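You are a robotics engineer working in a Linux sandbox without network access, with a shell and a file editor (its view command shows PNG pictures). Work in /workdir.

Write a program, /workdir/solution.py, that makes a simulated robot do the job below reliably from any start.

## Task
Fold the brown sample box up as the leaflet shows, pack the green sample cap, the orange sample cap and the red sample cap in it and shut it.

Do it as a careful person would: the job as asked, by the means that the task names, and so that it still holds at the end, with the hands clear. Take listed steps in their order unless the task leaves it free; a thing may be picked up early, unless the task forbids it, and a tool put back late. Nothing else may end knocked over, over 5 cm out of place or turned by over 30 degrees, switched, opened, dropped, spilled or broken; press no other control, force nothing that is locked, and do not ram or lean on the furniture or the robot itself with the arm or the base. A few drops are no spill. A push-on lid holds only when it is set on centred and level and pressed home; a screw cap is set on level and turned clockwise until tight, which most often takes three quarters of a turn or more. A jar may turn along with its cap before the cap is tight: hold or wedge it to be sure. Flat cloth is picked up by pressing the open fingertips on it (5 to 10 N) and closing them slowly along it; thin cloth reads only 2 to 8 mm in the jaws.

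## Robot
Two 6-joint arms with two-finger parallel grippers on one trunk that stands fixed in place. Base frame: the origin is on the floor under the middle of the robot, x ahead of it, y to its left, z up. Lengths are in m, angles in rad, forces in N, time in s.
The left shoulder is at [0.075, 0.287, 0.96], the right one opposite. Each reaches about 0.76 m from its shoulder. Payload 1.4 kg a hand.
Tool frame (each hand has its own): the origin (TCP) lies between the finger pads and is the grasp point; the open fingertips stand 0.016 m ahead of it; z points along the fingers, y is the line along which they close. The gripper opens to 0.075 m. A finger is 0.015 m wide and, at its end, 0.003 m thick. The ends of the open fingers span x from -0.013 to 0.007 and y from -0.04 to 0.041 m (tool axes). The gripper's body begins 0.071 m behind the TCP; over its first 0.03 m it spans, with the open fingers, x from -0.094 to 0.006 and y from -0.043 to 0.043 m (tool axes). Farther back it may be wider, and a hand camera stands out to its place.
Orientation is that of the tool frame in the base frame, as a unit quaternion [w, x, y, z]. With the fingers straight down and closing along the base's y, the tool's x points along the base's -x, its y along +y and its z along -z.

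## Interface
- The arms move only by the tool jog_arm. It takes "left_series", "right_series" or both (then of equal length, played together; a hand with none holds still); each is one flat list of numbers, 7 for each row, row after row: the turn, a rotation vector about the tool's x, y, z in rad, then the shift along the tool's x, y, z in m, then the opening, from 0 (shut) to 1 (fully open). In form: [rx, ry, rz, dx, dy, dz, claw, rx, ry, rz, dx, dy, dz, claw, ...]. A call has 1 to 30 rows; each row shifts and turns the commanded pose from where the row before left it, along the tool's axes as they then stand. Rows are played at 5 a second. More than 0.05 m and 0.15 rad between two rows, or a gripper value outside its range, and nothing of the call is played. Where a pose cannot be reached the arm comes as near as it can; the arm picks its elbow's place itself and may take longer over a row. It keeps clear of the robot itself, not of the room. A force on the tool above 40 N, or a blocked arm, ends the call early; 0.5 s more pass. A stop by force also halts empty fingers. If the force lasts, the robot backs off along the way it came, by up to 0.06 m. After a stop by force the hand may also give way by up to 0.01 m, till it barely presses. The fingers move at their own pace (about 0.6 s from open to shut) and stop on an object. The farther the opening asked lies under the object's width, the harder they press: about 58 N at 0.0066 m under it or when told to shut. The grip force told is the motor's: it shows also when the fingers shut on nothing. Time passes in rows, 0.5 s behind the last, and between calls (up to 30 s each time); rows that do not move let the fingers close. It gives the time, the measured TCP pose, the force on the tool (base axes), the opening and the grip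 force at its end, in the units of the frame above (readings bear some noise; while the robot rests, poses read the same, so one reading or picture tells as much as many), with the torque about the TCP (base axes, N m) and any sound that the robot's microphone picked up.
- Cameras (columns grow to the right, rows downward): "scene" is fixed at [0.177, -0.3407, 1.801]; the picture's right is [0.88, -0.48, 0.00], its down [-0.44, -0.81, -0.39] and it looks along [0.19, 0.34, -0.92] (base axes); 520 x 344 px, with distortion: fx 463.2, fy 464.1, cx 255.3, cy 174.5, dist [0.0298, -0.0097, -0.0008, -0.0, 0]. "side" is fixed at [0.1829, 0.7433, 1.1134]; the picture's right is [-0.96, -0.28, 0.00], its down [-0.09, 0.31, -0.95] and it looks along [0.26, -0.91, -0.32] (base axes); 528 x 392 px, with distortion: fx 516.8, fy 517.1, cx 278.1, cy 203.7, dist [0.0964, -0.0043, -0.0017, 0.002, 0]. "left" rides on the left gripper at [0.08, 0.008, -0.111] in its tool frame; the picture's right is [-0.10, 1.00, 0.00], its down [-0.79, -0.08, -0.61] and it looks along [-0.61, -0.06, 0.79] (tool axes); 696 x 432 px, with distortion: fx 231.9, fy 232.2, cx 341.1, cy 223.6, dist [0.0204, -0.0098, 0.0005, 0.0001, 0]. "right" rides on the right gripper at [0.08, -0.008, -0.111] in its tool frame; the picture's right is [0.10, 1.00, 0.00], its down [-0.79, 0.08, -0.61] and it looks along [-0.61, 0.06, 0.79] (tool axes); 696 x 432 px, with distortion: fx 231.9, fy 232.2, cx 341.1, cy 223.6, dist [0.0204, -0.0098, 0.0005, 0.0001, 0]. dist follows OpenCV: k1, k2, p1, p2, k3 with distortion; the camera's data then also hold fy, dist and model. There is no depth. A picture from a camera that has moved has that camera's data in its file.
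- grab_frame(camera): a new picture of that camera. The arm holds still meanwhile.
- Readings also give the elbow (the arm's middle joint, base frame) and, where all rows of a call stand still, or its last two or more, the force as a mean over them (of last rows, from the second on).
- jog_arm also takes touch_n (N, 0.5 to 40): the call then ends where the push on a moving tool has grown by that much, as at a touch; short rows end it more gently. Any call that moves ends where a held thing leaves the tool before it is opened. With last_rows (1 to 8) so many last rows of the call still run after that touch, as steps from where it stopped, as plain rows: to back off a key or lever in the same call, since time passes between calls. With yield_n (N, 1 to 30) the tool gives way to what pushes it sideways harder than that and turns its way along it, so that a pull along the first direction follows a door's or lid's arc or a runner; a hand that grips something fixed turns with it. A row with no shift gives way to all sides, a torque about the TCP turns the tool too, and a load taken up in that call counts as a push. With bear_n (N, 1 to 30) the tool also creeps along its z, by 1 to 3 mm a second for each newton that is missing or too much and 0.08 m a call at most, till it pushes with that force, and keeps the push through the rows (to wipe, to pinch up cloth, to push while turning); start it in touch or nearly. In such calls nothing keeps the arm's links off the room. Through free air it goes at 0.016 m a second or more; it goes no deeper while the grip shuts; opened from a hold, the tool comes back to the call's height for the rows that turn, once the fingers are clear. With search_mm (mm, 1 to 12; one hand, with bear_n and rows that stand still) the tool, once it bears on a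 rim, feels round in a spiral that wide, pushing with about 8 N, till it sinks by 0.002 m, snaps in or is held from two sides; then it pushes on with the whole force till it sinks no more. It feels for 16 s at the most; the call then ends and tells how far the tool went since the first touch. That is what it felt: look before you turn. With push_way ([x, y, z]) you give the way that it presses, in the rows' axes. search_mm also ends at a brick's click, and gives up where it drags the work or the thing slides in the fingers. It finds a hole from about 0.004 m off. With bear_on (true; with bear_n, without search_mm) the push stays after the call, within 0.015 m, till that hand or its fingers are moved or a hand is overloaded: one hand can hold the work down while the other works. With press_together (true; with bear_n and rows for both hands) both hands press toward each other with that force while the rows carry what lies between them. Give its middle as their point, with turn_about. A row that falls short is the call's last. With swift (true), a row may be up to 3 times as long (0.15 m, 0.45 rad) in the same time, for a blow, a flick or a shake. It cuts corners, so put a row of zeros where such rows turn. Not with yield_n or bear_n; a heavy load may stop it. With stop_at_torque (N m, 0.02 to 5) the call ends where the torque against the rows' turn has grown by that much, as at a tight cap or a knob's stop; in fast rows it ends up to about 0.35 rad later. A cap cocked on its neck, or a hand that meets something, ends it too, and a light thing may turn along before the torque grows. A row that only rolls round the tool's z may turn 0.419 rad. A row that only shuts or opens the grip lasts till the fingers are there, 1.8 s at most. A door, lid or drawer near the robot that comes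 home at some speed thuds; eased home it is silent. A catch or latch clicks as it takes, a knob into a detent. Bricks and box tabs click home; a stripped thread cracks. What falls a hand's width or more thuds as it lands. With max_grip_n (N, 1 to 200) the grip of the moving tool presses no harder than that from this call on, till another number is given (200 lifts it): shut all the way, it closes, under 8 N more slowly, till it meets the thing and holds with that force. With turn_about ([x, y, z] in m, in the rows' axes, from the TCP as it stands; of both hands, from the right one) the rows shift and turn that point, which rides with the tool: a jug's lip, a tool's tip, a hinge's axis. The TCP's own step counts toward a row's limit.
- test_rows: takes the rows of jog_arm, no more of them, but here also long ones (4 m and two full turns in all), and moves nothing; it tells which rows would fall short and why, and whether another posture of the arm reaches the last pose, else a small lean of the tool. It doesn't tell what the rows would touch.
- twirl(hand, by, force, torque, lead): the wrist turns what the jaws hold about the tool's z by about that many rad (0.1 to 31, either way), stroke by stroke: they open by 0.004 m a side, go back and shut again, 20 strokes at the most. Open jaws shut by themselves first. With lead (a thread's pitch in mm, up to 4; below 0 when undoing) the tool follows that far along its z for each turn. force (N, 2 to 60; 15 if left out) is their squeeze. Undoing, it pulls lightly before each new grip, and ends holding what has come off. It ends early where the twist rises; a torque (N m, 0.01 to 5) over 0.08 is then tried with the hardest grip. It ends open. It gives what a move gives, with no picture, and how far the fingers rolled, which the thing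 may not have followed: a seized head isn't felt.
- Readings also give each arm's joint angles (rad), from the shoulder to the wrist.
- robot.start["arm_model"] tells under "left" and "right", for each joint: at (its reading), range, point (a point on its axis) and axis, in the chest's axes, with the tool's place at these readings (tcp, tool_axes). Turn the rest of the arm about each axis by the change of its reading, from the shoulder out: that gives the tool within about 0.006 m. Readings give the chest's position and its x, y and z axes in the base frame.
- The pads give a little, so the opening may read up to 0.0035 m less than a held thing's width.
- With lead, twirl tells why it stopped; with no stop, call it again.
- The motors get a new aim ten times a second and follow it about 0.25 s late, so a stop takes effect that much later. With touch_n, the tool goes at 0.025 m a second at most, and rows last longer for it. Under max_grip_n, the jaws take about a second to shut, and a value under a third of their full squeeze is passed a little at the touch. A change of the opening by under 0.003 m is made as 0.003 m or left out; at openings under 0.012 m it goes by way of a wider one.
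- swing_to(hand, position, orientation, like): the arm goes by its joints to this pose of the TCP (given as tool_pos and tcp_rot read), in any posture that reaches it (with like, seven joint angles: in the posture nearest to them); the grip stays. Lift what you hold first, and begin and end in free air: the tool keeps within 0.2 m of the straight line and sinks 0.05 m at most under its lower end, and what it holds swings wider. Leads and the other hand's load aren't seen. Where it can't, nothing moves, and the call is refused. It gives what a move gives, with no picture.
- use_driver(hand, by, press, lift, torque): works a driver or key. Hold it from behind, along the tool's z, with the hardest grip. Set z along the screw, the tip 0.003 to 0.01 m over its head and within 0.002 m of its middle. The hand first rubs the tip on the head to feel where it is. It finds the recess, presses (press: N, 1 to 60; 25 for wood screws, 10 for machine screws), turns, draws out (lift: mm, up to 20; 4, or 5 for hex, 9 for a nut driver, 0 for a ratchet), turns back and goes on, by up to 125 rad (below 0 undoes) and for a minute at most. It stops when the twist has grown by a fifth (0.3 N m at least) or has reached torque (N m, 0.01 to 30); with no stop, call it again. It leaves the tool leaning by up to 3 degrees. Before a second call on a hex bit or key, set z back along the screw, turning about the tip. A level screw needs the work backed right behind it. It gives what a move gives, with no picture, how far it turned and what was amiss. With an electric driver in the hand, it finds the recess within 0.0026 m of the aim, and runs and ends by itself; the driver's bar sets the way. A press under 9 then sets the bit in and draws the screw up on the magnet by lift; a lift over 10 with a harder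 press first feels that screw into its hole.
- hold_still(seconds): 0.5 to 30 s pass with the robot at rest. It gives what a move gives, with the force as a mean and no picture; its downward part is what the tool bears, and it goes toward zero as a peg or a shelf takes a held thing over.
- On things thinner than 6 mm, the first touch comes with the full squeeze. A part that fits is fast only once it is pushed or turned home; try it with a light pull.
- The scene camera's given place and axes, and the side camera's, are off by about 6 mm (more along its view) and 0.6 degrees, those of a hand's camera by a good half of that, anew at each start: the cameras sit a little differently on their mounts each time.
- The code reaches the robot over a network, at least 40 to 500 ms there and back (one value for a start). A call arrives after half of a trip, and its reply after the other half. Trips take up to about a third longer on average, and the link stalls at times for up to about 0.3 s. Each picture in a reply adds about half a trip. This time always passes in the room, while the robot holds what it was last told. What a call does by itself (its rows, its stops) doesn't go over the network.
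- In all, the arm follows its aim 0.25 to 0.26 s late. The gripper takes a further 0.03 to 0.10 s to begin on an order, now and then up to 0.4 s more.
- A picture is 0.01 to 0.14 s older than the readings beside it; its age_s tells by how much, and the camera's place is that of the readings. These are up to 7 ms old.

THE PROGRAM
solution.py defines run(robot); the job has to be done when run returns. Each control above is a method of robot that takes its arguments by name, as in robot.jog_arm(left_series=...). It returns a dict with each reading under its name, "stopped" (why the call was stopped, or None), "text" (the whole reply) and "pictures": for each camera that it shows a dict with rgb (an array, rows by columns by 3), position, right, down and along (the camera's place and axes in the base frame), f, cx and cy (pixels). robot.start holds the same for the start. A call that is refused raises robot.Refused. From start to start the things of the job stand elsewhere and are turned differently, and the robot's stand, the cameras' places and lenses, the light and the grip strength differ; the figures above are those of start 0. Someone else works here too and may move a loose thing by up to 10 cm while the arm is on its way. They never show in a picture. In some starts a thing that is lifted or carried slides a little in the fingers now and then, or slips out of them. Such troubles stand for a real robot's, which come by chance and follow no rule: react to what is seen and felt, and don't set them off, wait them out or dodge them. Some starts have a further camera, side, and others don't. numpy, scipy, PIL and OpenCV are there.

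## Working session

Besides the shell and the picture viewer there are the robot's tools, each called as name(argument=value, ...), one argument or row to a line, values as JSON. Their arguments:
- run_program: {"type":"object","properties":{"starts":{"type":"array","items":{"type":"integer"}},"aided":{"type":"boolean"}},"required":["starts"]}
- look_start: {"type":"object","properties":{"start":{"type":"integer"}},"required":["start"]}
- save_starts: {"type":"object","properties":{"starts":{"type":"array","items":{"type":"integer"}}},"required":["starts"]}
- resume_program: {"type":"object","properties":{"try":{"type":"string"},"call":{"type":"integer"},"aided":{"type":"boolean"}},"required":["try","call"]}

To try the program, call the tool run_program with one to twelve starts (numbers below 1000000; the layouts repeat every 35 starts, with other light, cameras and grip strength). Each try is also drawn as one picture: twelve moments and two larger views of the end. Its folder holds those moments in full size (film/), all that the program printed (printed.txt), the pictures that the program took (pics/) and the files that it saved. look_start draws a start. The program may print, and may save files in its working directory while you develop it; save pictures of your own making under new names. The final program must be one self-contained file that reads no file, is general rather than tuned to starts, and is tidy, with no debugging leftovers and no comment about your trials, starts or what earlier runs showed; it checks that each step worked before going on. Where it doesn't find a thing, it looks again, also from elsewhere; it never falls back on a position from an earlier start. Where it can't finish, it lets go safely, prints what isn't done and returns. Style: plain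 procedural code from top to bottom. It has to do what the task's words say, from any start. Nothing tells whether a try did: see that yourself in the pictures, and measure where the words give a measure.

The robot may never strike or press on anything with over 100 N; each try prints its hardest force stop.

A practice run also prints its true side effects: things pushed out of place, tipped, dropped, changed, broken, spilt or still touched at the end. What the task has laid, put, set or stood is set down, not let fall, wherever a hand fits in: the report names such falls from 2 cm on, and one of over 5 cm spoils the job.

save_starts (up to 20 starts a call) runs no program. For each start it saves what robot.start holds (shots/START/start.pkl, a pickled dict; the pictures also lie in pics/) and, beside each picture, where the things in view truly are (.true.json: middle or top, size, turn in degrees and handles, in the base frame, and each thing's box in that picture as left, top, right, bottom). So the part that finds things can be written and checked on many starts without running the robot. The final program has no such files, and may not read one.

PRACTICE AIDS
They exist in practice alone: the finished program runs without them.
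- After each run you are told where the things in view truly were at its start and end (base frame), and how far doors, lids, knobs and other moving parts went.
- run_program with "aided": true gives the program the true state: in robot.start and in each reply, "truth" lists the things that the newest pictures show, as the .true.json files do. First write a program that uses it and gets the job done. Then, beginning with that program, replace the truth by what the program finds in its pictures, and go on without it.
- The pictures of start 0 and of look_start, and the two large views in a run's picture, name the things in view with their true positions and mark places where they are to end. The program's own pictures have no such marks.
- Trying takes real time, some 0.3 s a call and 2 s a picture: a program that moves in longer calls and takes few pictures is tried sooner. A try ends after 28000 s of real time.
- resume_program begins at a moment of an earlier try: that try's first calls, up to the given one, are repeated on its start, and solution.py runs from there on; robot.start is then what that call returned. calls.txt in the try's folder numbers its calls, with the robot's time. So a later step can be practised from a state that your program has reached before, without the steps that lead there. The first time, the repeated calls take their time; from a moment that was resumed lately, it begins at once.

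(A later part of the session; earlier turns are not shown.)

```bash
cd /workdir && cat src/d_moves.py
```

```text
# ---------------------------------------------------------------- looking at the box

def box_top():
    return max(solid[:, 2].max() for solid in solids(NOW.box))


def measure(views, guesses, loose, turns, reach):
    """Places the box, scans the loose creases (name -> range) from each guess, and refines the best outcome."""
    outcomes = []
    for guess in guesses:
        box = search(views, {**NOW.box, **guess}, turns, reach)[0]
        box = fit(views, box, dict(x=0.01, y=0.01, yaw=3), (0.001, 0.004), (10, 6)).box
        for name in list(loose) * min(2, len(loose)):
            box[name] = scan(views, box, name, *loose[name])
        outcomes.append((coverage(views, box), box))
    spread = {"x": 0.01, "y": 0.01, "yaw": 3, **dict.fromkeys(PANELS, 0.6), **dict.fromkeys(loose, 6)}
    return fit(views, max(outcomes, key=lambda pair: pair[0])[1], spread, (0.0007, 0.003), (6, 4, 3))


def survey(loose=None, guesses=({},)):
    """Looks at the box with both hands and brings NOW.box up to date. Looks again from higher up if it must."""
    for higher in (0, 0.04, 0.08):
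        middle = spot(30, 0)
        x, y = np.clip(middle[0] - 0.05, 0.3, 0.38), np.clip(middle[1], -0.06, 0.06)
        z = max(TABLE + 0.13, box_top() + 0.05) + higher
        for hand in HANDS:
            rise(hand, z - 0.03)
        travel({hand: to(np.array([x, y + SIDE[hand] * 0.15, z]), facing(0, 8, -SIDE[hand] * 8), 0) for hand in HANDS},
               hold=4, max_grip_n=FULL_GRIP)
        views = [take_view(hand) for hand in HANDS]
        for turns, reach in (((-5, 0, 5), 0.05), (np.arange(-180, 180, 6), 0.25)):
            result = measure(views, guesses, loose or {}, turns, reach)
            if result.hits > 70 and result.share > 0.7:
                NOW.box = result.box
                return views
    raise Trouble("the box can't be made out in the pictures")


# ---------------------------------------------------------------- simple moves

def rise(hand, z):
    at = ARM[hand].aim["at"]
    if at[2] < z - 0.01:
        go(hand, to(np.append(at[:2], z), push=np.zeros(3)), hold=0)


def come(hand, way, alone=True):
    """Brings a hand to a place over the work. Unless the other hand is holding the box, it makes room."""
    parting = {OTHER[hand]: resting(OTHER[hand])} if alone else {}
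    travel({hand: way, **parting}, max_grip_n=FULL_GRIP)


def hover(hand, way, over=0.012, high=0.06, tries=2, alone=True):
    """Comes down to just over a waypoint, and settles there."""
    come(hand, dict(way, at=way["at"] + high * UP), alone)
    go(hand, to(way["at"] + over * UP), step=0.015, hold=3)
    settle(hand, tries)


def press(hand, at, turn, force, alone=True):
    """Holds the card down with the closed fingertips."""
    hover(hand, to(at, turn, 0), high=0.075, tries=0, alone=alone)
    go(hand, to(at), to(push=-force * UP), step=0.005, push_step=2.5)


def lift_off(hand, height=0.075):
    go(hand, to(push=np.zeros(3)), to(ARM[hand].aim["at"] + height * UP), push_step=7, hold=0)


def check_card(hand):
    if not 0.9 < gap(hand) < 6:
        raise Trouble(f"the {hand} hand isn't holding the card")


def take(hand, at, turn, opening=30, alone=True):
    """Grips standing card by its faces."""
    hover(hand, to(at, turn, opening), over=0.03, tries=1, alone=alone)
    go(hand, to(at), step=0.012, hold=2)
    go(hand, to(gap=0), hold=2, max_grip_n=40)
    check_card(hand)


def leave(hand, opening=30, back=0.05):
    aim = ARM[hand].aim
    go(hand, to(gap=opening), to(), to(aim["at"] - back * aim["turn"][:, 2]), hold=0, max_grip_n=FULL_GRIP)


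def leaning(yaw, to_u=0.0, to_v=0.0):
    """Tool axes in the box's frame: looking toward yaw, with the fingers tipped toward u and v."""
    return rot(along(np.radians(to_v), -np.radians(to_u), 0)) @ facing(NOW.box["yaw"] + yaw)


def astride(out, pitch, roll):
    """Tool axes with the jaws across a crease whose panel points to out. The tool looks along the crease, away from
    the robot; pitch tips the fingers that way, and roll outward."""
    axis = along(out[1], -out[0], 0)
    return about(axis, roll) @ facing(np.degrees(np.arctan(axis[1] / axis[0])), pitch)


def finger(out, outer, opening, x):
    """The tip of the finger on the outer (1) or inner (-1) side of a crease, when the jaws stand astride it."""
    return fingertip(x, outer * np.sign(astride(out, 0, 0)[:, 1] @ along(*out, 0)) * opening / 2)


def first_reachable(hand, options, poses):
    """The first option for which the hand reaches all of poses(option) with room to spare."""
    for option in options:
        if all(can_reach(hand, at, turn) for at, turn in poses(option)):
            return option
    raise Trouble(f"the box lies out of the {hand} hand's reach")


def back_off():
    """Lets go and draws both hands out of the work."""
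    for hand in HANDS:
        aim_here(hand)
        aim = ARM[hand].aim
        if aim["at"][2] > TABLE + 0.12 and gap(hand) < 0.9:
            continue
        try:
            leave(hand, min(75, gap(hand) + 20), 0.04)
            rise(hand, TABLE + 0.13)
        except Trouble:
            aim_here(hand)


def achieve(what, done, act, tries, loose=None, guesses=({},)):
    """Acts and looks until the box shows what is wanted."""
    for _ in range(tries):
        if done():
            return
        try:
            act()
        except (Trouble, NOW.robot.Refused) as trouble:
            print(f"{what}: {trouble}")
            back_off()
        survey(loose, guesses)
    if not done():
        raise Trouble(f"couldn't {what}")


# ---------------------------------------------------------------- shifting the box

def lies_at(x, y, yaw, near=0.014, degrees=5):
    return np.hypot(NOW.box["x"] - x, NOW.box["y"] - y) < near and abs(wrap(NOW.box["yaw"] - yaw)) < degrees


def drag_stroke(goal, pivot):
    """Slides the flat blank under two fingertips: to the pivot, then round it, then to the goal."""
    middle, twist = spot(50, 0, 3), wrap(goal[2] - NOW.box["yaw"])
    end = np.append(goal[:2], middle[2]) + about(UP, goal[2]) @ (0.05, 0, 0)
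    if abs(twist) > 30:
        end = np.append(pivot, middle[2])
        twist = 0 if norm(end - middle) > 0.045 else np.clip(twist, -62, 62)
    end, twist = middle + (end - middle) * 1.05, twist * 1.12

    def tip(hand, share):
        return middle + (end - middle) * share + about(UP, twist * (share - 0.5)) @ (0, SIDE[hand] * 0.09, 0)

    def pull(hand, share):
        way = tip(hand, share + 0.01) - tip(hand, share)
        return to(tip(hand, share), push=3.6 * way / max(norm(way), 1e-5) - 9 * UP)

    pitch = 10 + 150 * max(0, max(middle[0], end[0]) - 0.42)
    travel({hand: to(tip(hand, 0) + 0.04 * UP, facing(-SIDE[hand] * 15, pitch, -SIDE[hand] * 14), 0) for hand in HANDS})
    move({hand: [to(tip(hand, 0) + 0.01 * UP)] for hand in HANDS}, step=0.015, hold=2)
    move({hand: [to(tip(hand, 0)), to(push=-9 * UP)] for hand in HANDS}, step=0.005, push_step=3)
    move({hand: [pull(hand, share) for share in np.linspace(0.1, 1, 10)] for hand in HANDS}, step=0.015)
    move({hand: [to(where(hand)[0], push=np.zeros(3)), to(where(hand)[0] + 0.05 * UP)] for hand in HANDS}, hold=0)
    x, y = (middle + (end - middle) / 1.05 - about(UP, twist / 1.12) @ along(0.05, 0, 0))[:2]
    NOW.box.update(x=x, y=y, yaw=NOW.box["yaw"] + twist / 1.12)


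def carry_stroke(goal):
    """Slides the box toward the goal by one of its standing sides, as far as one grip allows."""
    start = np.array([NOW.box[key] for key in POSE])
    change = np.array([goal[0] - start[0], goal[1] - start[1], wrap(goal[2] - start[2])])

    def pose(share, side, heading, pitch):
        x, y, yaw = start + change * share
        return np.array([x, y, TABLE + 0.022]) + about(UP, yaw) @ (0, side * 0.102, 0), facing(yaw + heading, pitch)

    sides = [s for name, s in SIDE.items() if abs(NOW.box[name + " side"] - 90) < 15]
    options = [(-10 * share + pitch / 20 - 3 * SIDE[hand] * pose(share / 2, s, 0, 0)[0][1], hand, share, s, heading, pitch)
               for hand in HANDS for s in sides for heading in (0, 180) for pitch in (0, 12) for share in (1, 0.6, 0.3)]
    for _, hand, share, *grip in sorted(options):
        path = [pose(part, *grip) for part in np.linspace(0, share, 9)]
        if all(can_reach(hand, *step) for step in path):
            take(hand, *path[0])
            go(hand, *[to(at + 0.002 * UP, turn) for at, turn in path[1:]], hold=2)
            NOW.box.update(zip(POSE, start + change * share))
            leave(hand)
            return
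    raise Trouble("no side of the box can be gripped")


def bring(goal):
    achieve("bring the box into place", lambda: lies_at(*goal), lambda: carry_stroke(goal), 4)


# ---------------------------------------------------------------- creasing

def pinch(hand, crease, out, length):
    """Starts a flat crease: one finger holds the card down behind it, the other catches the edge and rolls it up."""
    at = spot(*(np.array(crease) - (66 - length) * np.array(out)), 3)
    pitch = first_reachable(hand, range(0, 16, 2), lambda p: [(at + along(*out, 0) * 0.03, astride(out, p, 32))])
    x = 1 if pitch < 8 else 5
    hover(hand, to(at, astride(out, pitch, -4.2), 72, point=finger(out, -1, 75, x)))
    go(hand, to(at), to(push=-16 * UP), step=0.005, push_step=3)
    go(hand, to(gap=40, point=finger(out, -1, 66, x)), hold=2, max_grip_n=10)
    go(hand, to(turn=astride(out, pitch, 32), point=finger(out, -1, 50, x)), turn_step=0.09, hold=0)
    go(hand, to(gap=75, point=finger(out, -1, 75, x)), to(push=np.zeros(3)), to(at + 0.01 * UP),
       to(at + 0.05 * UP, astride(out, pitch, 5)), push_step=10, hold=0, max_grip_n=FULL_GRIP)


def fork(hand, crease, out, length, depth, pitch, alone=True):
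    """Slides one finger under a raised panel, to depth from its crease, and closes the other on it."""
    def place(far, z):
        return spot(*(np.array(crease) + far * np.array(out)), z)

    way = to(place(length + 8, 4.5), astride(out, pitch, -62), 30, point=finger(out, 1, 30, 5))
    hover(hand, way, over=0.0025, high=0.055, alone=alone)
    go(hand, to(place(length + 2, 4.5)), to(place(depth, 4.5)), step=0.006, hold=2)
    go(hand, to(point=finger(out, 1, 16, 5)), to(gap=0, point=finger(out, 1, -8, 5)), hold=2, max_grip_n=50)
    use(hand, fingertip(5))
    check_card(hand)


def fold(hand, crease, out, length, top, slide):
    """Folds a panel over to top degrees and back to upright. The box slides along to keep the arm in reach."""
    def pose(angle, pitch, slid):
        far = 19 * cos(angle) + slid
        return spot(*(np.array(crease) + far * np.array(out)), 3 + 19 * sin(angle)), astride(out, pitch, angle - 90)

    def over(pitch):
        return [pose(angle, pitch, slide * (angle - 28) / (top - 28)) for angle in np.linspace(38, top, 8)]

    pitch = first_reachable(hand, range(8, 36, 2), over)
    fork(hand, crease, out, length, 21, pitch)
    go(hand, *[to(*step) for step in over(pitch)], hold=2)
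    wait(8)
    go(hand, *[to(*pose(90 + (top - 90) * share, pitch, slide * share)) for share in np.linspace(1, 0, 5)])
    go(hand, to(gap=30), to(), to(spot(*crease, length + 35)), hold=0)


def start_crease(hand, names, crease, out, length, elsewhere):
    """Pinches until the panel stands far enough off the table for a finger."""
    shifts = iter((0, 0, 1, 0.5, -0.5, 0, 1, -0.5, 0.5, 0))

    def act():
        pinch(hand, np.array(crease) + next(shifts) * np.array(elsewhere), out, length)

    achieve("lift the " + names[0], lambda: sum(NOW.box[name] for name in names) >= 17, act, 10,
            dict.fromkeys(names[:1], (0, 44)))


def stand_up(hand, name, crease, out, length, top, slide):
    """Folds a panel so that it stays upright."""
    def act():
        if NOW.box[name] < 45:
            start_crease(hand, [name], crease, out, length, (20, 0))
        fold(hand, crease, out, length, top, slide)
        NOW.box[name] = 88

    achieve("fold the " + name, lambda: NOW.box[name] > 75, act, 3, {name: (0, 110)})
```

```bash
cd /workdir && ls exp && cat exp/p3.py
```

```text
e1.py
e10.py
e11.py
e12.py
e13.py
e14.py
e15.py
e16.py
e17.py
e18.py
e19.py
e2.py
e20.py
e21.py
e22.py
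e23.py
e24.py
e25.py
e26.py
e27.py
e28.py
e29.py
e3.py
e30.py
e31.py
e32.py
e33.py
e34.py
e35.py
e36.py
e37.py
e4.py
e5.py
e6.py
e7.py
e8.py
e9.py
f1.py
p1.py
p2.py
p3.py
p4.py
p5.py
p6.py
def snap(c,name):
    cv2.imwrite(name+'.png',grab(c)['rgb'][:,:,::-1])
def A(n):
    T=[t['now'] for t in S.T if t['name'][17:]==n] if 'DRY' not in globals() else [20]
    return T[0] if T else 0
def hover(h,p,R,c=0,up=0.012,high=0.05,n=2,**kw):
    travel({h:(p+max(high,up+0.02)*UP,R,c)},hold=0,**kw); go(h,p+up*UP,step=0.015,hold=3); return settle(h,n=n)
def hold(h,u,v,R,N=14):
    use(h); hover(h,B(u,v,3),R,high=0.075,n=0,max_grip_n=200)
    path({h:[(B(u,v,3),),(None,None,None,-N*UP)]},hold=1,step=0.005,fstep=2.5); st('hold',h)
def unhold(h):
    path({h:[(None,None,None,0),(S.aim[h][0]+0.075*UP,)]},fstep=7,hold=0)
def width(h): return S.r[h+'_gripper_width']*1e3
def frame(n,psi,yaw):
    n=np.array([*n,0.]); ax=V(*np.cross(n,UP)); R0=O(yaw,psi)
    return n,lambda r: rv(ax*D(r))@R0
def pinch(h,H,n,ell,yaw,psi,grip=10,press=16,top=32):
    n,R=frame(n,psi,yaw); k=-np.sign(R(0)[:,1]@V(*n)); a=66-ell; x=1 if abs(psi)<8 else 5; pt=lambda w: np.array([x,k*(w/2+1.5),16])/1e3
    p=B(*(np.array([*H,3])-a*n))
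    use(h,k*37.5,x); hover(h,p,R(-3.8),c=72/75,max_grip_n=200)
    path({h:[(p,),(None,None,None,-press*UP)]},hold=1,step=0.005,fstep=3); st('press',h)
    path({h:[(None,None,40/75,None,pt(63))]},hold=2,max_grip_n=grip); st('pinch',h)
    path({h:[(p,R(top),None,None,pt(47))]},astep=0.09,hold=0); st('rolled',h)
    path({h:[(p,None,1,None,pt(72)),(p,None,None,0),(p+0.01*UP,),(p+0.05*UP,R(5))]},fstep=10,hold=0,max_grip_n=200); st('up',h)
def fold(h,H,n,ell,yaw,psi,shift,top=152,wait=8,th0=28,w=30,rg=19,lift=0,rest=90):
    n,R=frame(n,psi,yaw); k=np.sign(R(0)[:,1]@V(*n)); x=1 if abs(psi)<8 else 5; pt=lambda w: np.array([x,k*w/2,16])/1e3
    Q=lambda s,z: B(*(np.array([*H,z])+n*s))
    def arc(th,out): return (Q(rg*np.cos(D(th))+out,3+rg*np.sin(D(th))+lift*np.clip((th-th0)/(top-th0),0,1)),R(th-90))
    use(h,k*w/2,x)
    travel({h:(Q(ell+8,60),R(th0-90),w/75)},hold=0,max_grip_n=200); go(h,Q(ell+8,7),step=0.015,hold=3); settle(h,n=2); st('before',h)
    path({h:[(Q(ell+2,4.5),),(Q(rg+2,4.5),)]},step=0.006,hold=2); st('fork',h); snap(h,f'fork{S.r["t"]:.0f}')
    path({h:[(None,None,None,None,pt(w-14)),(None,None,0,None,pt(-8))]},hold=2,max_grip_n=50); st('grip',h); use(h,0,x)
    path({h:[arc(a,shift*(a-th0)/(top-th0)) for a in np.linspace(th0+10,top,8)]},hold=2); st('over',h); snap('side',f'over{S.r["t"]:.0f}')
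    S.r=S.robot.hold_still(seconds=wait)
    path({h:[arc(a,shift*(a-rest)/(top-rest)) for a in np.linspace(top,rest,5)]},hold=1); st('back',h)
    path({h:[(None,None,0.4),(),(Q(0,ell+30+lift),)]},hold=0); st('free',h)
def crease(h,name,H,n,ell,yaw,tp,psip,tf,psif,shift,**kw):
    t=np.abs(np.array(n[::-1]))
    for i in range(1 if 'DRY' in globals() else 5):
        if sum(A(k) for k in name.split(","))>=19 and 'DRY' not in globals(): break
        pinch(h,np.array(H)+t*tp,n,ell,yaw,psip); home(h); rebox()
    fold(h,np.array(H)+t*tf,n,ell,yaw,psif,shift,**kw); home(h); rebox()
def take(h,p,R,w=30,grip=40):
    use(h); hover(h,p,R,c=w/75,up=0.03,n=1,max_grip_n=200); go(h,p,step=0.012,hold=2); go(h,c=0,hold=2,max_grip_n=grip); st('take',h)
def leave(h,w=30,up=0.05):
    p,R=S.aim[h]; path({h:[(None,None,w/75),(),(p-R[:,2]*up,)]},hold=0,max_grip_n=200)
def ear(h,s,e,a0,top=152,r=33,wait=8,psi=0):
    def arc(a,k=1): d=np.array([e*np.cos(D(a)),-s*np.sin(D(a))]); return (B(*(np.array([e*63.2,s*102.2])+r*d),24),L(np.degrees(np.arctan2(d[1],d[0])),psi*np.clip(1-a/90,0,1)))
    take(h,arc(a0/2-5)[0],arc(a0)[1],w=40)
    path({h:[arc(a) for a in np.linspace(a0+10,top,9)]},hold=2,astep=0.14); st('over',h); snap('scene',f'ear{S.r["t"]:.0f}')
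    S.r=S.robot.hold_still(seconds=wait)
    path({h:[arc(a) for a in np.linspace(top,90,4)]},hold=1,astep=0.14); st('back',h); leave(h); st('free',h)
def carry(h,pt,yaw,goal,psi=0):
    take(h,B(*pt),O(yaw,psi)); b0=S.box.copy(); W=[]
    for t in np.linspace(0.1,1,10):
        S.box=b0+(np.array([goal[0],goal[1],D(goal[2])])-b0)*t; W.append((B(*pt)+0.002*UP,O(yaw,psi)))
    path({h:W},hold=2); st('carried',h); leave(h)
def chain(f,t,i,r,off=0):
    "point on the inner wall, (inward, up) from the front crease"
    d=lambda a: np.array([-np.cos(D(a)),np.sin(D(a))]); a=f+t+i; m=np.array([-np.sin(D(a)),-np.cos(D(a))])
    return np.array([0,1.5])+41*d(f)+6.8*d(f+t)+r*d(a)+off*m,m
def frontup(h,v,psi,th0=28,w=30):
    n,R=frame((-1,0),psi,-90); k=np.sign(R(0)[:,1]@V(*n)); x=5; pt=lambda w: np.array([x,k*w/2,16])/1e3
    Q=lambda s,z: B(-66.7+s,v,z)
    use(h,k*w/2,x)
    travel({h:(Q(-96,60),R(th0-90),w/75)},hold=0,max_grip_n=200); go(h,Q(-96,7),step=0.015,hold=3); settle(h,n=2); st('before',h)
    path({h:[(Q(-90,4.5),),(Q(-66,4.5),)]},step=0.006,hold=2); st('fork',h)
    path({h:[(None,None,None,None,pt(w-14)),(None,None,0,None,pt(-8))]},hold=2,max_grip_n=50); st('grip',h); use(h,0,x)
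    def arc(f,t,F): p,m=chain(f,t,0,15); return (Q(*p),R(f+t-90),None,V(np.sin(D(f)),0,np.cos(D(f)))*F)
    path({h:[arc(f,20-f/10,3.5) for f in np.linspace(12,93,8)]},hold=2); st('up',h); snap('side','frontup')
    S.r=S.robot.hold_still(seconds=6)
    path({h:[arc(f,20-f/10,0) for f in np.linspace(90,55,4)]},hold=1); st('back',h); leave(h,up=0.045); st('free',h)
def rollover(h,v,psi,r=27):
    n,R=frame((-1,0),psi,-90); k=-np.sign(R(0)[:,1]@V(*n)); x=5; pt=lambda w: np.array([x,k*(w/2+1.5),16])/1e3
    def wp(f,t,i,lean,w,F,off=3):
        p,m=chain(f,t,i,r,off); return (B(-66.7+p[0],v,p[1]),R(-lean),w/75,-V(m[0],0,m[1])*F,pt(w))
    a=wp(52,16,0,50,45,0,14); use(h,k*24,x); go(h,a[0]+V(-0.02,0,0.04),a[1],a[2],hold=0); go(h,a[0],hold=2); st('start',h)
    path({h:[wp(55,20,0,50,45,0),wp(72,22,0,48,45,1.5),wp(90,25,0,45,45,3)]},step=0.012,hold=1); st('upright',h)
    path({h:[wp(90,42,0,42,45,4.5),wp(90,60,0,38,45,4.5),wp(90,75,0,30,42,5),wp(90,90,0,22,40,5.5)]},step=0.01,hold=1); st('level',h); snap('side','level')
    lo=lambda z,w,lean,F: (B(-66.7+w,v,z),R(-lean),w/75,-F*UP,pt(w))
    path({h:[lo(36,35,12,7),lo(26,33,4,8),lo(16,32,0,8),lo(7,31,0,8)]},step=0.008,hold=2,max_grip_n=40); st('down',h); snap('side','down')
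    path({h:[lo(7,w,0,2) for w in (26,21,16,10)]},step=0.008,hold=1); st('in',h)
    go(h,c=0,hold=2); st('squeezed',h); snap(h,'squeezed')
    go(h,F=0,hold=0); leave(h,w=35); st('free',h)
```

```bash
cd /workdir && for f in p4 p5 p6 e30; do echo "#### $f"; cat exp/$f.py; done
```

```text
#### p4
def rollover(h,v,psi,r=27,fresh=True):
    n,R=frame((-1,0),psi,-90); k=-np.sign(R(0)[:,1]@V(*n)); x=5; pt=lambda w: np.array([x,k*(w/2+1.5),16])/1e3
    def wp(f,t,i,lean,w,F,off=3):
        p,m=chain(f,t,i,r,off); return (B(-66.7+p[0],v,p[1]),R(-lean),w/75,-V(m[0],0,m[1])*F,pt(w))
    if fresh:
        a=wp(52,16,0,50,45,0,14); use(h,k*24,x); go(h,a[0]+V(-0.02,0,0.04),a[1],a[2],hold=0); go(h,a[0],hold=2); st('start',h)
        path({h:[wp(55,20,0,50,45,0),wp(72,22,0,48,45,1.5),wp(90,25,0,45,45,3),wp(90,42,0,42,45,4.5),wp(90,60,0,38,45,4.5),wp(90,75,0,30,42,5),wp(90,90,0,22,40,5.5)]},step=0.01,hold=0); st('level',h)
    else:
        use(h,k*23,x); hover(h,B(-70,v,52),R(-35),c=43/75,up=0,max_grip_n=200); st('start',h)
        path({h:[(B(-50,v,54),R(-30),None,V(2,0,0)),(B(-31,v,48),R(-24),41/75,V(3,0,0),pt(41))]},step=0.01,hold=1); st('level',h)
    lo=lambda z,w,lean,F: (B(-66.7+w,v,z),R(-lean),w/75,-F*UP,pt(w))
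    path({h:[lo(36,35,12,7),lo(26,33,4,8),lo(18,31,0,7),lo(14,29,0,6.5)]},step=0.008,hold=2,max_grip_n=60); st('down',h)
    path({h:[lo(13,w,0,6) for w in (25,21,16,10)]},step=0.008,hold=1); st('in',h)
    go(h,c=0,hold=3); st('squeezed',h)
    go(h,c=0,hold=3,max_grip_n=9); st('relaxed',h)
    for F in (12,18,24):
        go(h,F=-F*UP,fstep=3,hold=2); st('pull',h)
    go(h,F=0,hold=0); leave(h,w=35,up=0.06); st('free',h)
def latch(h):
    use(h,0,5); R=O(-90,12); Q=lambda z,u=-62: B(u,0,z)
    hover(h,Q(46),R,c=0,max_grip_n=200)
    path({h:[(Q(45),),(None,None,None,-22*UP)]},fstep=3,step=0.005,hold=2); st('press',h)
    go(h,F=0,hold=0); go(h,Q(80)); st('free',h)
def dr(a): return np.array([np.cos(D(a)),0,np.sin(D(a))])
def lidpt(b,l,s,d=0,v=0): return B(*(np.array([66.6,v,1.5])+41*dr(b)+s*dr(b+l)+d*dr(b+l+90)))
def holdtop(h,N=15):
    use(h,0,3); p=B(-62.5,0,44); hover(h,p,L(-90,35,-10),c=0,max_grip_n=200)
    path({h:[(p,),(None,None,None,-N*UP)]},hold=1,step=0.005,fstep=2.5); go(h,F=V(2.5,0,-N)); st('hold',h)
def lidup(h,top=55,psi=30):
    n,R=frame((1,0),psi,-90); v=-10
    take(h,lidpt(0,0,123,20,v),R(0),w=40)
    path({h:[(lidpt(b,0,123,20,v),R(0.8*b)) for b in np.linspace(8,top,6)]},hold=2); st('lifted',h)
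    S.r=S.robot.hold_still(seconds=3)
    path({h:[(lidpt(b,0,123,20,v),R(0.8*b)) for b in np.linspace(top,0.56*top,3)]},hold=1); st('back',h); leave(h,w=40,up=0.04); st('free',h)
def lidpush(h,A0,A1,s=90,psi=25,step=15):
    n,R=frame((1,0),psi,-90); use(h,0,4)
    def wp(a,d=-3,F=1.5): b=min(a,90); return (lidpt(b,a-b,s,d),R(-np.interp(a,[30,90,135,180],[66,55,30,10])),0,V(*dr(a+90))*F)
    if A0<100:
        p,Ra=wp(A0,-15)[:2]; far=p-Ra[:,2]*0.06
        travel({h:(far+0.08*UP,Ra,0)},hold=0); path({h:[(far,),(p,)]},hold=2); st('behind',h)
    for a in np.arange(A0,A1,step):
        path({h:[wp(x) for x in np.linspace(a,min(a+step,A1),4)[1:]]},hold=1,step=0.012); st(f'A{min(a+step,A1)}',h)
    return wp
#### p5
def lidwp(a,s=90,d=-3,F=1.5,psi=25,du=0):
    n,R=frame((1,0),psi,-90); b=min(a,90)
    return (lidpt(b,a-b,s,d)+V(du/1e3,0,0),R(-np.interp(a,[30,90,135,180],[62,52,30,10])),0,V(*dr(a+90))*F)
def lidunder(h):
    use(h,0,4); R=lidwp(0)[1]
    travel({h:(B(262,0,70),R,0)},hold=0,max_grip_n=200); go(h,B(255,0,13),step=0.015,hold=3); settle(h,n=1); st('behind',h)
    path({h:[(B(200,0,13),),lidwp(15),lidwp(30)]},step=0.012,hold=1); st('under',h)
def lidpush(h,A0,A1,step=15,**kw):
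    for a in np.arange(A0,A1,step):
        path({h:[lidwp(x,**kw) for x in np.linspace(a,min(a+step,A1),4)[1:]]},hold=1,step=0.012); st(f'A{min(a+step,A1)}',h)
def flatten(h,psi=15,r=24):
    n,R=frame((1,0),psi,-90); use(h,0,3)
    def wp(a,d=3,F=0): return (B(*(np.array([230.5,0,2])+r*dr(a)+d*dr(a-90))),R(-np.interp(a,[90,170],[35,10])),0,V(*dr(a+90))*F)
    hover(h,*wp(80,8)[:2],c=0,up=0,n=1,max_grip_n=200)
    path({h:[wp(a,F=(a-90)/20) for a in (95,110,125,140,155,170)]+[wp(172,F=9)]},hold=2,step=0.008,fstep=3); st('flat',h)
    S.r=S.robot.hold_still(seconds=8)
    path({h:[wp(a) for a in (170,140,110,80)]+[(B(250,0,70),)]},hold=0,step=0.012); st('free',h)
def lidup(h,top=52,psi=38,LF=100):
    n,R=frame((1,0),psi,-90); v=-10; Q=lambda b: lidpt(b,0,123+20*np.cos(D(LF)),20*np.sin(D(LF)),v)
    take(h,Q(0),R(LF-90),w=40)
    path({h:[(Q(b),R(LF-90+0.8*b)) for b in np.linspace(8,top,6)]},hold=2); st('lifted',h)
    S.r=S.robot.hold_still(seconds=3)
    path({h:[(Q(b),R(LF-90+0.8*b)) for b in np.linspace(top,0.3*top,4)]},hold=1); st('back',h); leave(h,w=40,up=0.04); go(h,B(260,0,120),R(0),hold=0); st('free',h)
def rollover(h,v,psi,r=27,fresh=True):
    n,R=frame((-1,0),psi,-90); k=-np.sign(R(0)[:,1]@V(*n)); x=5; pt=lambda w: np.array([x,k*(w/2+1.5),16])/1e3
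    def wp(f,t,i,lean,w,F,off=3):
        p,m=chain(f,t,i,r,off); return (B(-66.7+p[0],v,p[1]),R(-lean),w/75,-V(m[0],0,m[1])*F,pt(w))
    if fresh:
        a=wp(52,16,0,50,45,0,14); use(h,k*24,x); go(h,a[0]+V(-0.02,0,0.04),a[1],a[2],hold=0); go(h,a[0],hold=2); st('start',h)
        path({h:[wp(55,20,0,50,45,0),wp(72,22,0,48,45,1.5),wp(90,25,0,45,45,3),wp(90,42,0,42,45,4.5),wp(90,60,0,38,45,4.5),wp(90,75,0,30,42,5),wp(90,90,0,22,40,4)]},step=0.01,hold=0); st('level',h)
    else:
        use(h,k*23,x); hover(h,B(-70,v,52),R(-35),c=43/75,up=0,max_grip_n=200); st('start',h)
        path({h:[(B(-50,v,54),R(-30),None,V(2,0,0)),(B(-31,v,48),R(-24),41/75,V(2,0,-1),pt(41))]},step=0.01,hold=1); st('level',h)
    lo=lambda z,w,lean: (B(-66.7+w,v,z),R(-lean),w/75,None,pt(w))
    servo(h,[lo(36,35,12),lo(28,33,4),lo(21,31,0),lo(16,29,0),lo(15,27,0)],step=0.008,hold=1,max_grip_n=200); st('down',h)
    path({h:[lo(14,w,0) for w in (23,19,15,10)]},step=0.008,hold=1); st('in',h)
    go(h,c=0,hold=1,max_grip_n=200); st('squeezed',h)
    go(h,c=0,hold=1,max_grip_n=12); st('relaxed',h)
    for F in (12,20,26,32):
        go(h,F=-F*UP,fstep=3,hold=2); st('pull',h)
        if 'click' in S.heard: break
    go(h,F=0,hold=0); leave(h,w=35,up=0.06); st('free',h)
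#### p6
def flaplid(h,psi=20,v=-10,th0=28,w=30,rg=19,top=78):
    n,R=frame((1,0),psi,-90); k=np.sign(R(0)[:,1]@V(*n)); x=5; pt=lambda w: np.array([x,k*w/2,16])/1e3
    Q=lambda s,z: B(230.5+s,v,z)
    use(h,k*w/2,x)
    travel({h:(Q(40,60),R(th0-90),w/75)},hold=0,max_grip_n=200); go(h,Q(40,7),step=0.015,hold=3); settle(h,n=2); st('before',h)
    path({h:[(Q(34,4.5),),(Q(rg+2,4.5),)]},step=0.006,hold=2); st('fork',h)
    path({h:[(None,None,None,None,pt(w-14)),(None,None,0,None,pt(-8))]},hold=2,max_grip_n=50); st('grip',h); use(h,0,x)
    def arc(a,f,F=0): return (lidpt(0.82*a,0.18*a,123+rg*np.cos(D(f)),rg*np.sin(D(f)),v)+0.0015*UP,frame((1,0),psi+min(a,50)/3,-90)[1](a+f-90),None,V(*dr(a+90))*F)
    path({h:[arc(0,f) for f in np.linspace(th0+10,100,5)]},hold=1); st('flap',h); S.r=S.robot.hold_still(seconds=5)
    path({h:[arc(0,80),arc(0,58)]},hold=1); leave(h,w=30,up=0.05); st('free',h)
def winglift(h,top=50,p0=42,s=45):
    wp=lambda b: (lidpt(b,0,s,13,97),O(180,p0-0.86*b))
    take(h,*wp(0),w=30)
    servo(h,[wp(b) for b in np.linspace(12,top,4)],hold=1,fmax=6); snap('side','lid')
    S.r=S.robot.hold_still(seconds=6)
    path({h:[wp(b)+(None,0) for b in np.linspace(top,0.4*top,4)[1:]]},hold=1); st('back',h); leave(h,w=30,up=0.05); st('free',h)
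def vwp(a,s,w,lean,F=1.3,d=-1.5,Fu=0,psi=2):
    n,R=frame((1,0),psi,-90); b=min(a,90); k=-np.sign(R(0)[:,1]@V(*n))
    return (lidpt(b,a-b,s,d,0),R(-lean),w/75,V(*dr(a+90))*F+V(Fu,0,0),np.array([4,k*(w/2+1.5),16])/1e3)
def shut(hl='left',hr='right'):
    use(hl,0,4); Ra=vwp(25,80,0,62,psi=20)[1]
    travel({hl:(B(285,0,90),Ra,0)},hold=0,max_grip_n=200); path({hl:[(B(265,0,25),),(B(205,0,18),)]},hold=1,step=0.015); st('behind',hl)
    path({hl:[vwp(a,np.interp(a,[20,75],[90,64]),0,np.interp(a,[30,90],[62,50]),F=1,psi=15-a/7) for a in (20,35,45,60,75,90)]},hold=1,step=0.015); st('A90',hl)
    path({hl:[vwp(92,64,72,45)]},hold=3); st('open',hl); N=1.5
    def step(a,lean):
        nonlocal N
        w=vwp(a,62,72,lean,F=N); path({hl:[w]},hold=1,step=0.012); N=np.clip(N+0.25e3*(w[0]-true(hl)[0])@V(*dr(a+90)),0,4); st(f'A{a} N{N:.1f}',hl)
    for a,l in ((108,40),(124,36),(138,34),(147,33)): step(a,l)
    go(hr,F=0,hold=0); go(hr,B(-115,0,75),hold=0); use(hr,0,3); R=frame((-1,0),32,-90)[1](-3); go(hr,B(-100,0,72),R,hold=0)
    for a in (153,153): step(a,33)
    go(hr,B(-88,0,70),hold=3); settle(hr,n=1); st('ready',hl,hr)
    go(hr,B(-78,0,69),hold=1)
    for u,z,Fu in ((-72,66,1.5),(-67,63,3),(-61,60,4),(-56,58,4.5),(-54,57,5)):
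        go(hr,B(u,0,z),F=V(Fu,0,0.5),step=0.008,hold=2); st(f'{u}',hl,hr)
    snap(hr,'tuckr')
    for Fd,z in ((5,53),(9,50),(13,48),(16,47),(19,47),(22,47),(25,47),(28,47)):
        path({hl:[(None,None,None,V(-0.4*Fd,0,-0.92*Fd))],hr:[(B(-54,0,z),R,0,V(5,0,0))]},step=0.008,hold=2); st(f'F{Fd}',hl,hr)
        if inB(true(hl)[0])[2]<54: break
    snap(hr,'tuckr2')
    path({hl:[vwp(176,62,72,30,F=8)],hr:[(B(-78,0,56),None,None,0)]},step=0.008,hold=2); st('in',hl,hr)
    go(hr,B(-110,0,110),hold=0); home(hr)
    path({hl:[vwp(180,62,72,22,F=10)]},step=0.008,hold=2,fstep=2.5); st('down',hl); snap('side','down'); S.r=S.robot.hold_still(seconds=8)
    go(hl,F=0); go(hl,S.aim[hl][0]+V(0.004,0,0.01),hold=3); st('free',hl); go(hl,S.aim[hl][0]+V(0.02,0,0.07),hold=3); st('free',hl); home(hl); rebox(); S.r=S.robot.hold_still(seconds=20); rebox()
#### e30
def movecap(h,a,b,yaw0,yaw1,p0=0,p1=0):
    use(h); a=np.r_[a,0.749]; b=np.r_[b,0.750]
    travel({h:(a+0.06*UP,ori(yaw0,p0),1)})
    go(h,a,step=0.015,hold=2)
    go(h,c=0,hold=3,max_grip_n=12); st('grip',h)
    path({h:[(a+0.04*UP,),(b+0.04*UP,ori(yaw1,p1)),(b,)]},hold=2)
    go(h,c=1,hold=2,max_grip_n=200); go(h,b+0.06*UP)
def run(robot):
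    resume(robot)
    movecap('right',(0.459,-0.331),(0.235,-0.33),0,-20); movecap('right',(0.515,-0.219),(0.315,-0.355),10,0,8); home('right')
    for h,s in (('left',1),('right',-1)):
        carry(h,(0,s*102,22),0,(0.33,s*0.07,0),psi=0); home(h); rebox()
        if 'DRY' in globals(): S.box=np.array([0.33,s*0.07,0])
        crease(h,h+' lid wing',(170,s*97),(0,s),32.5,0,-15,13,0,28,45)
```

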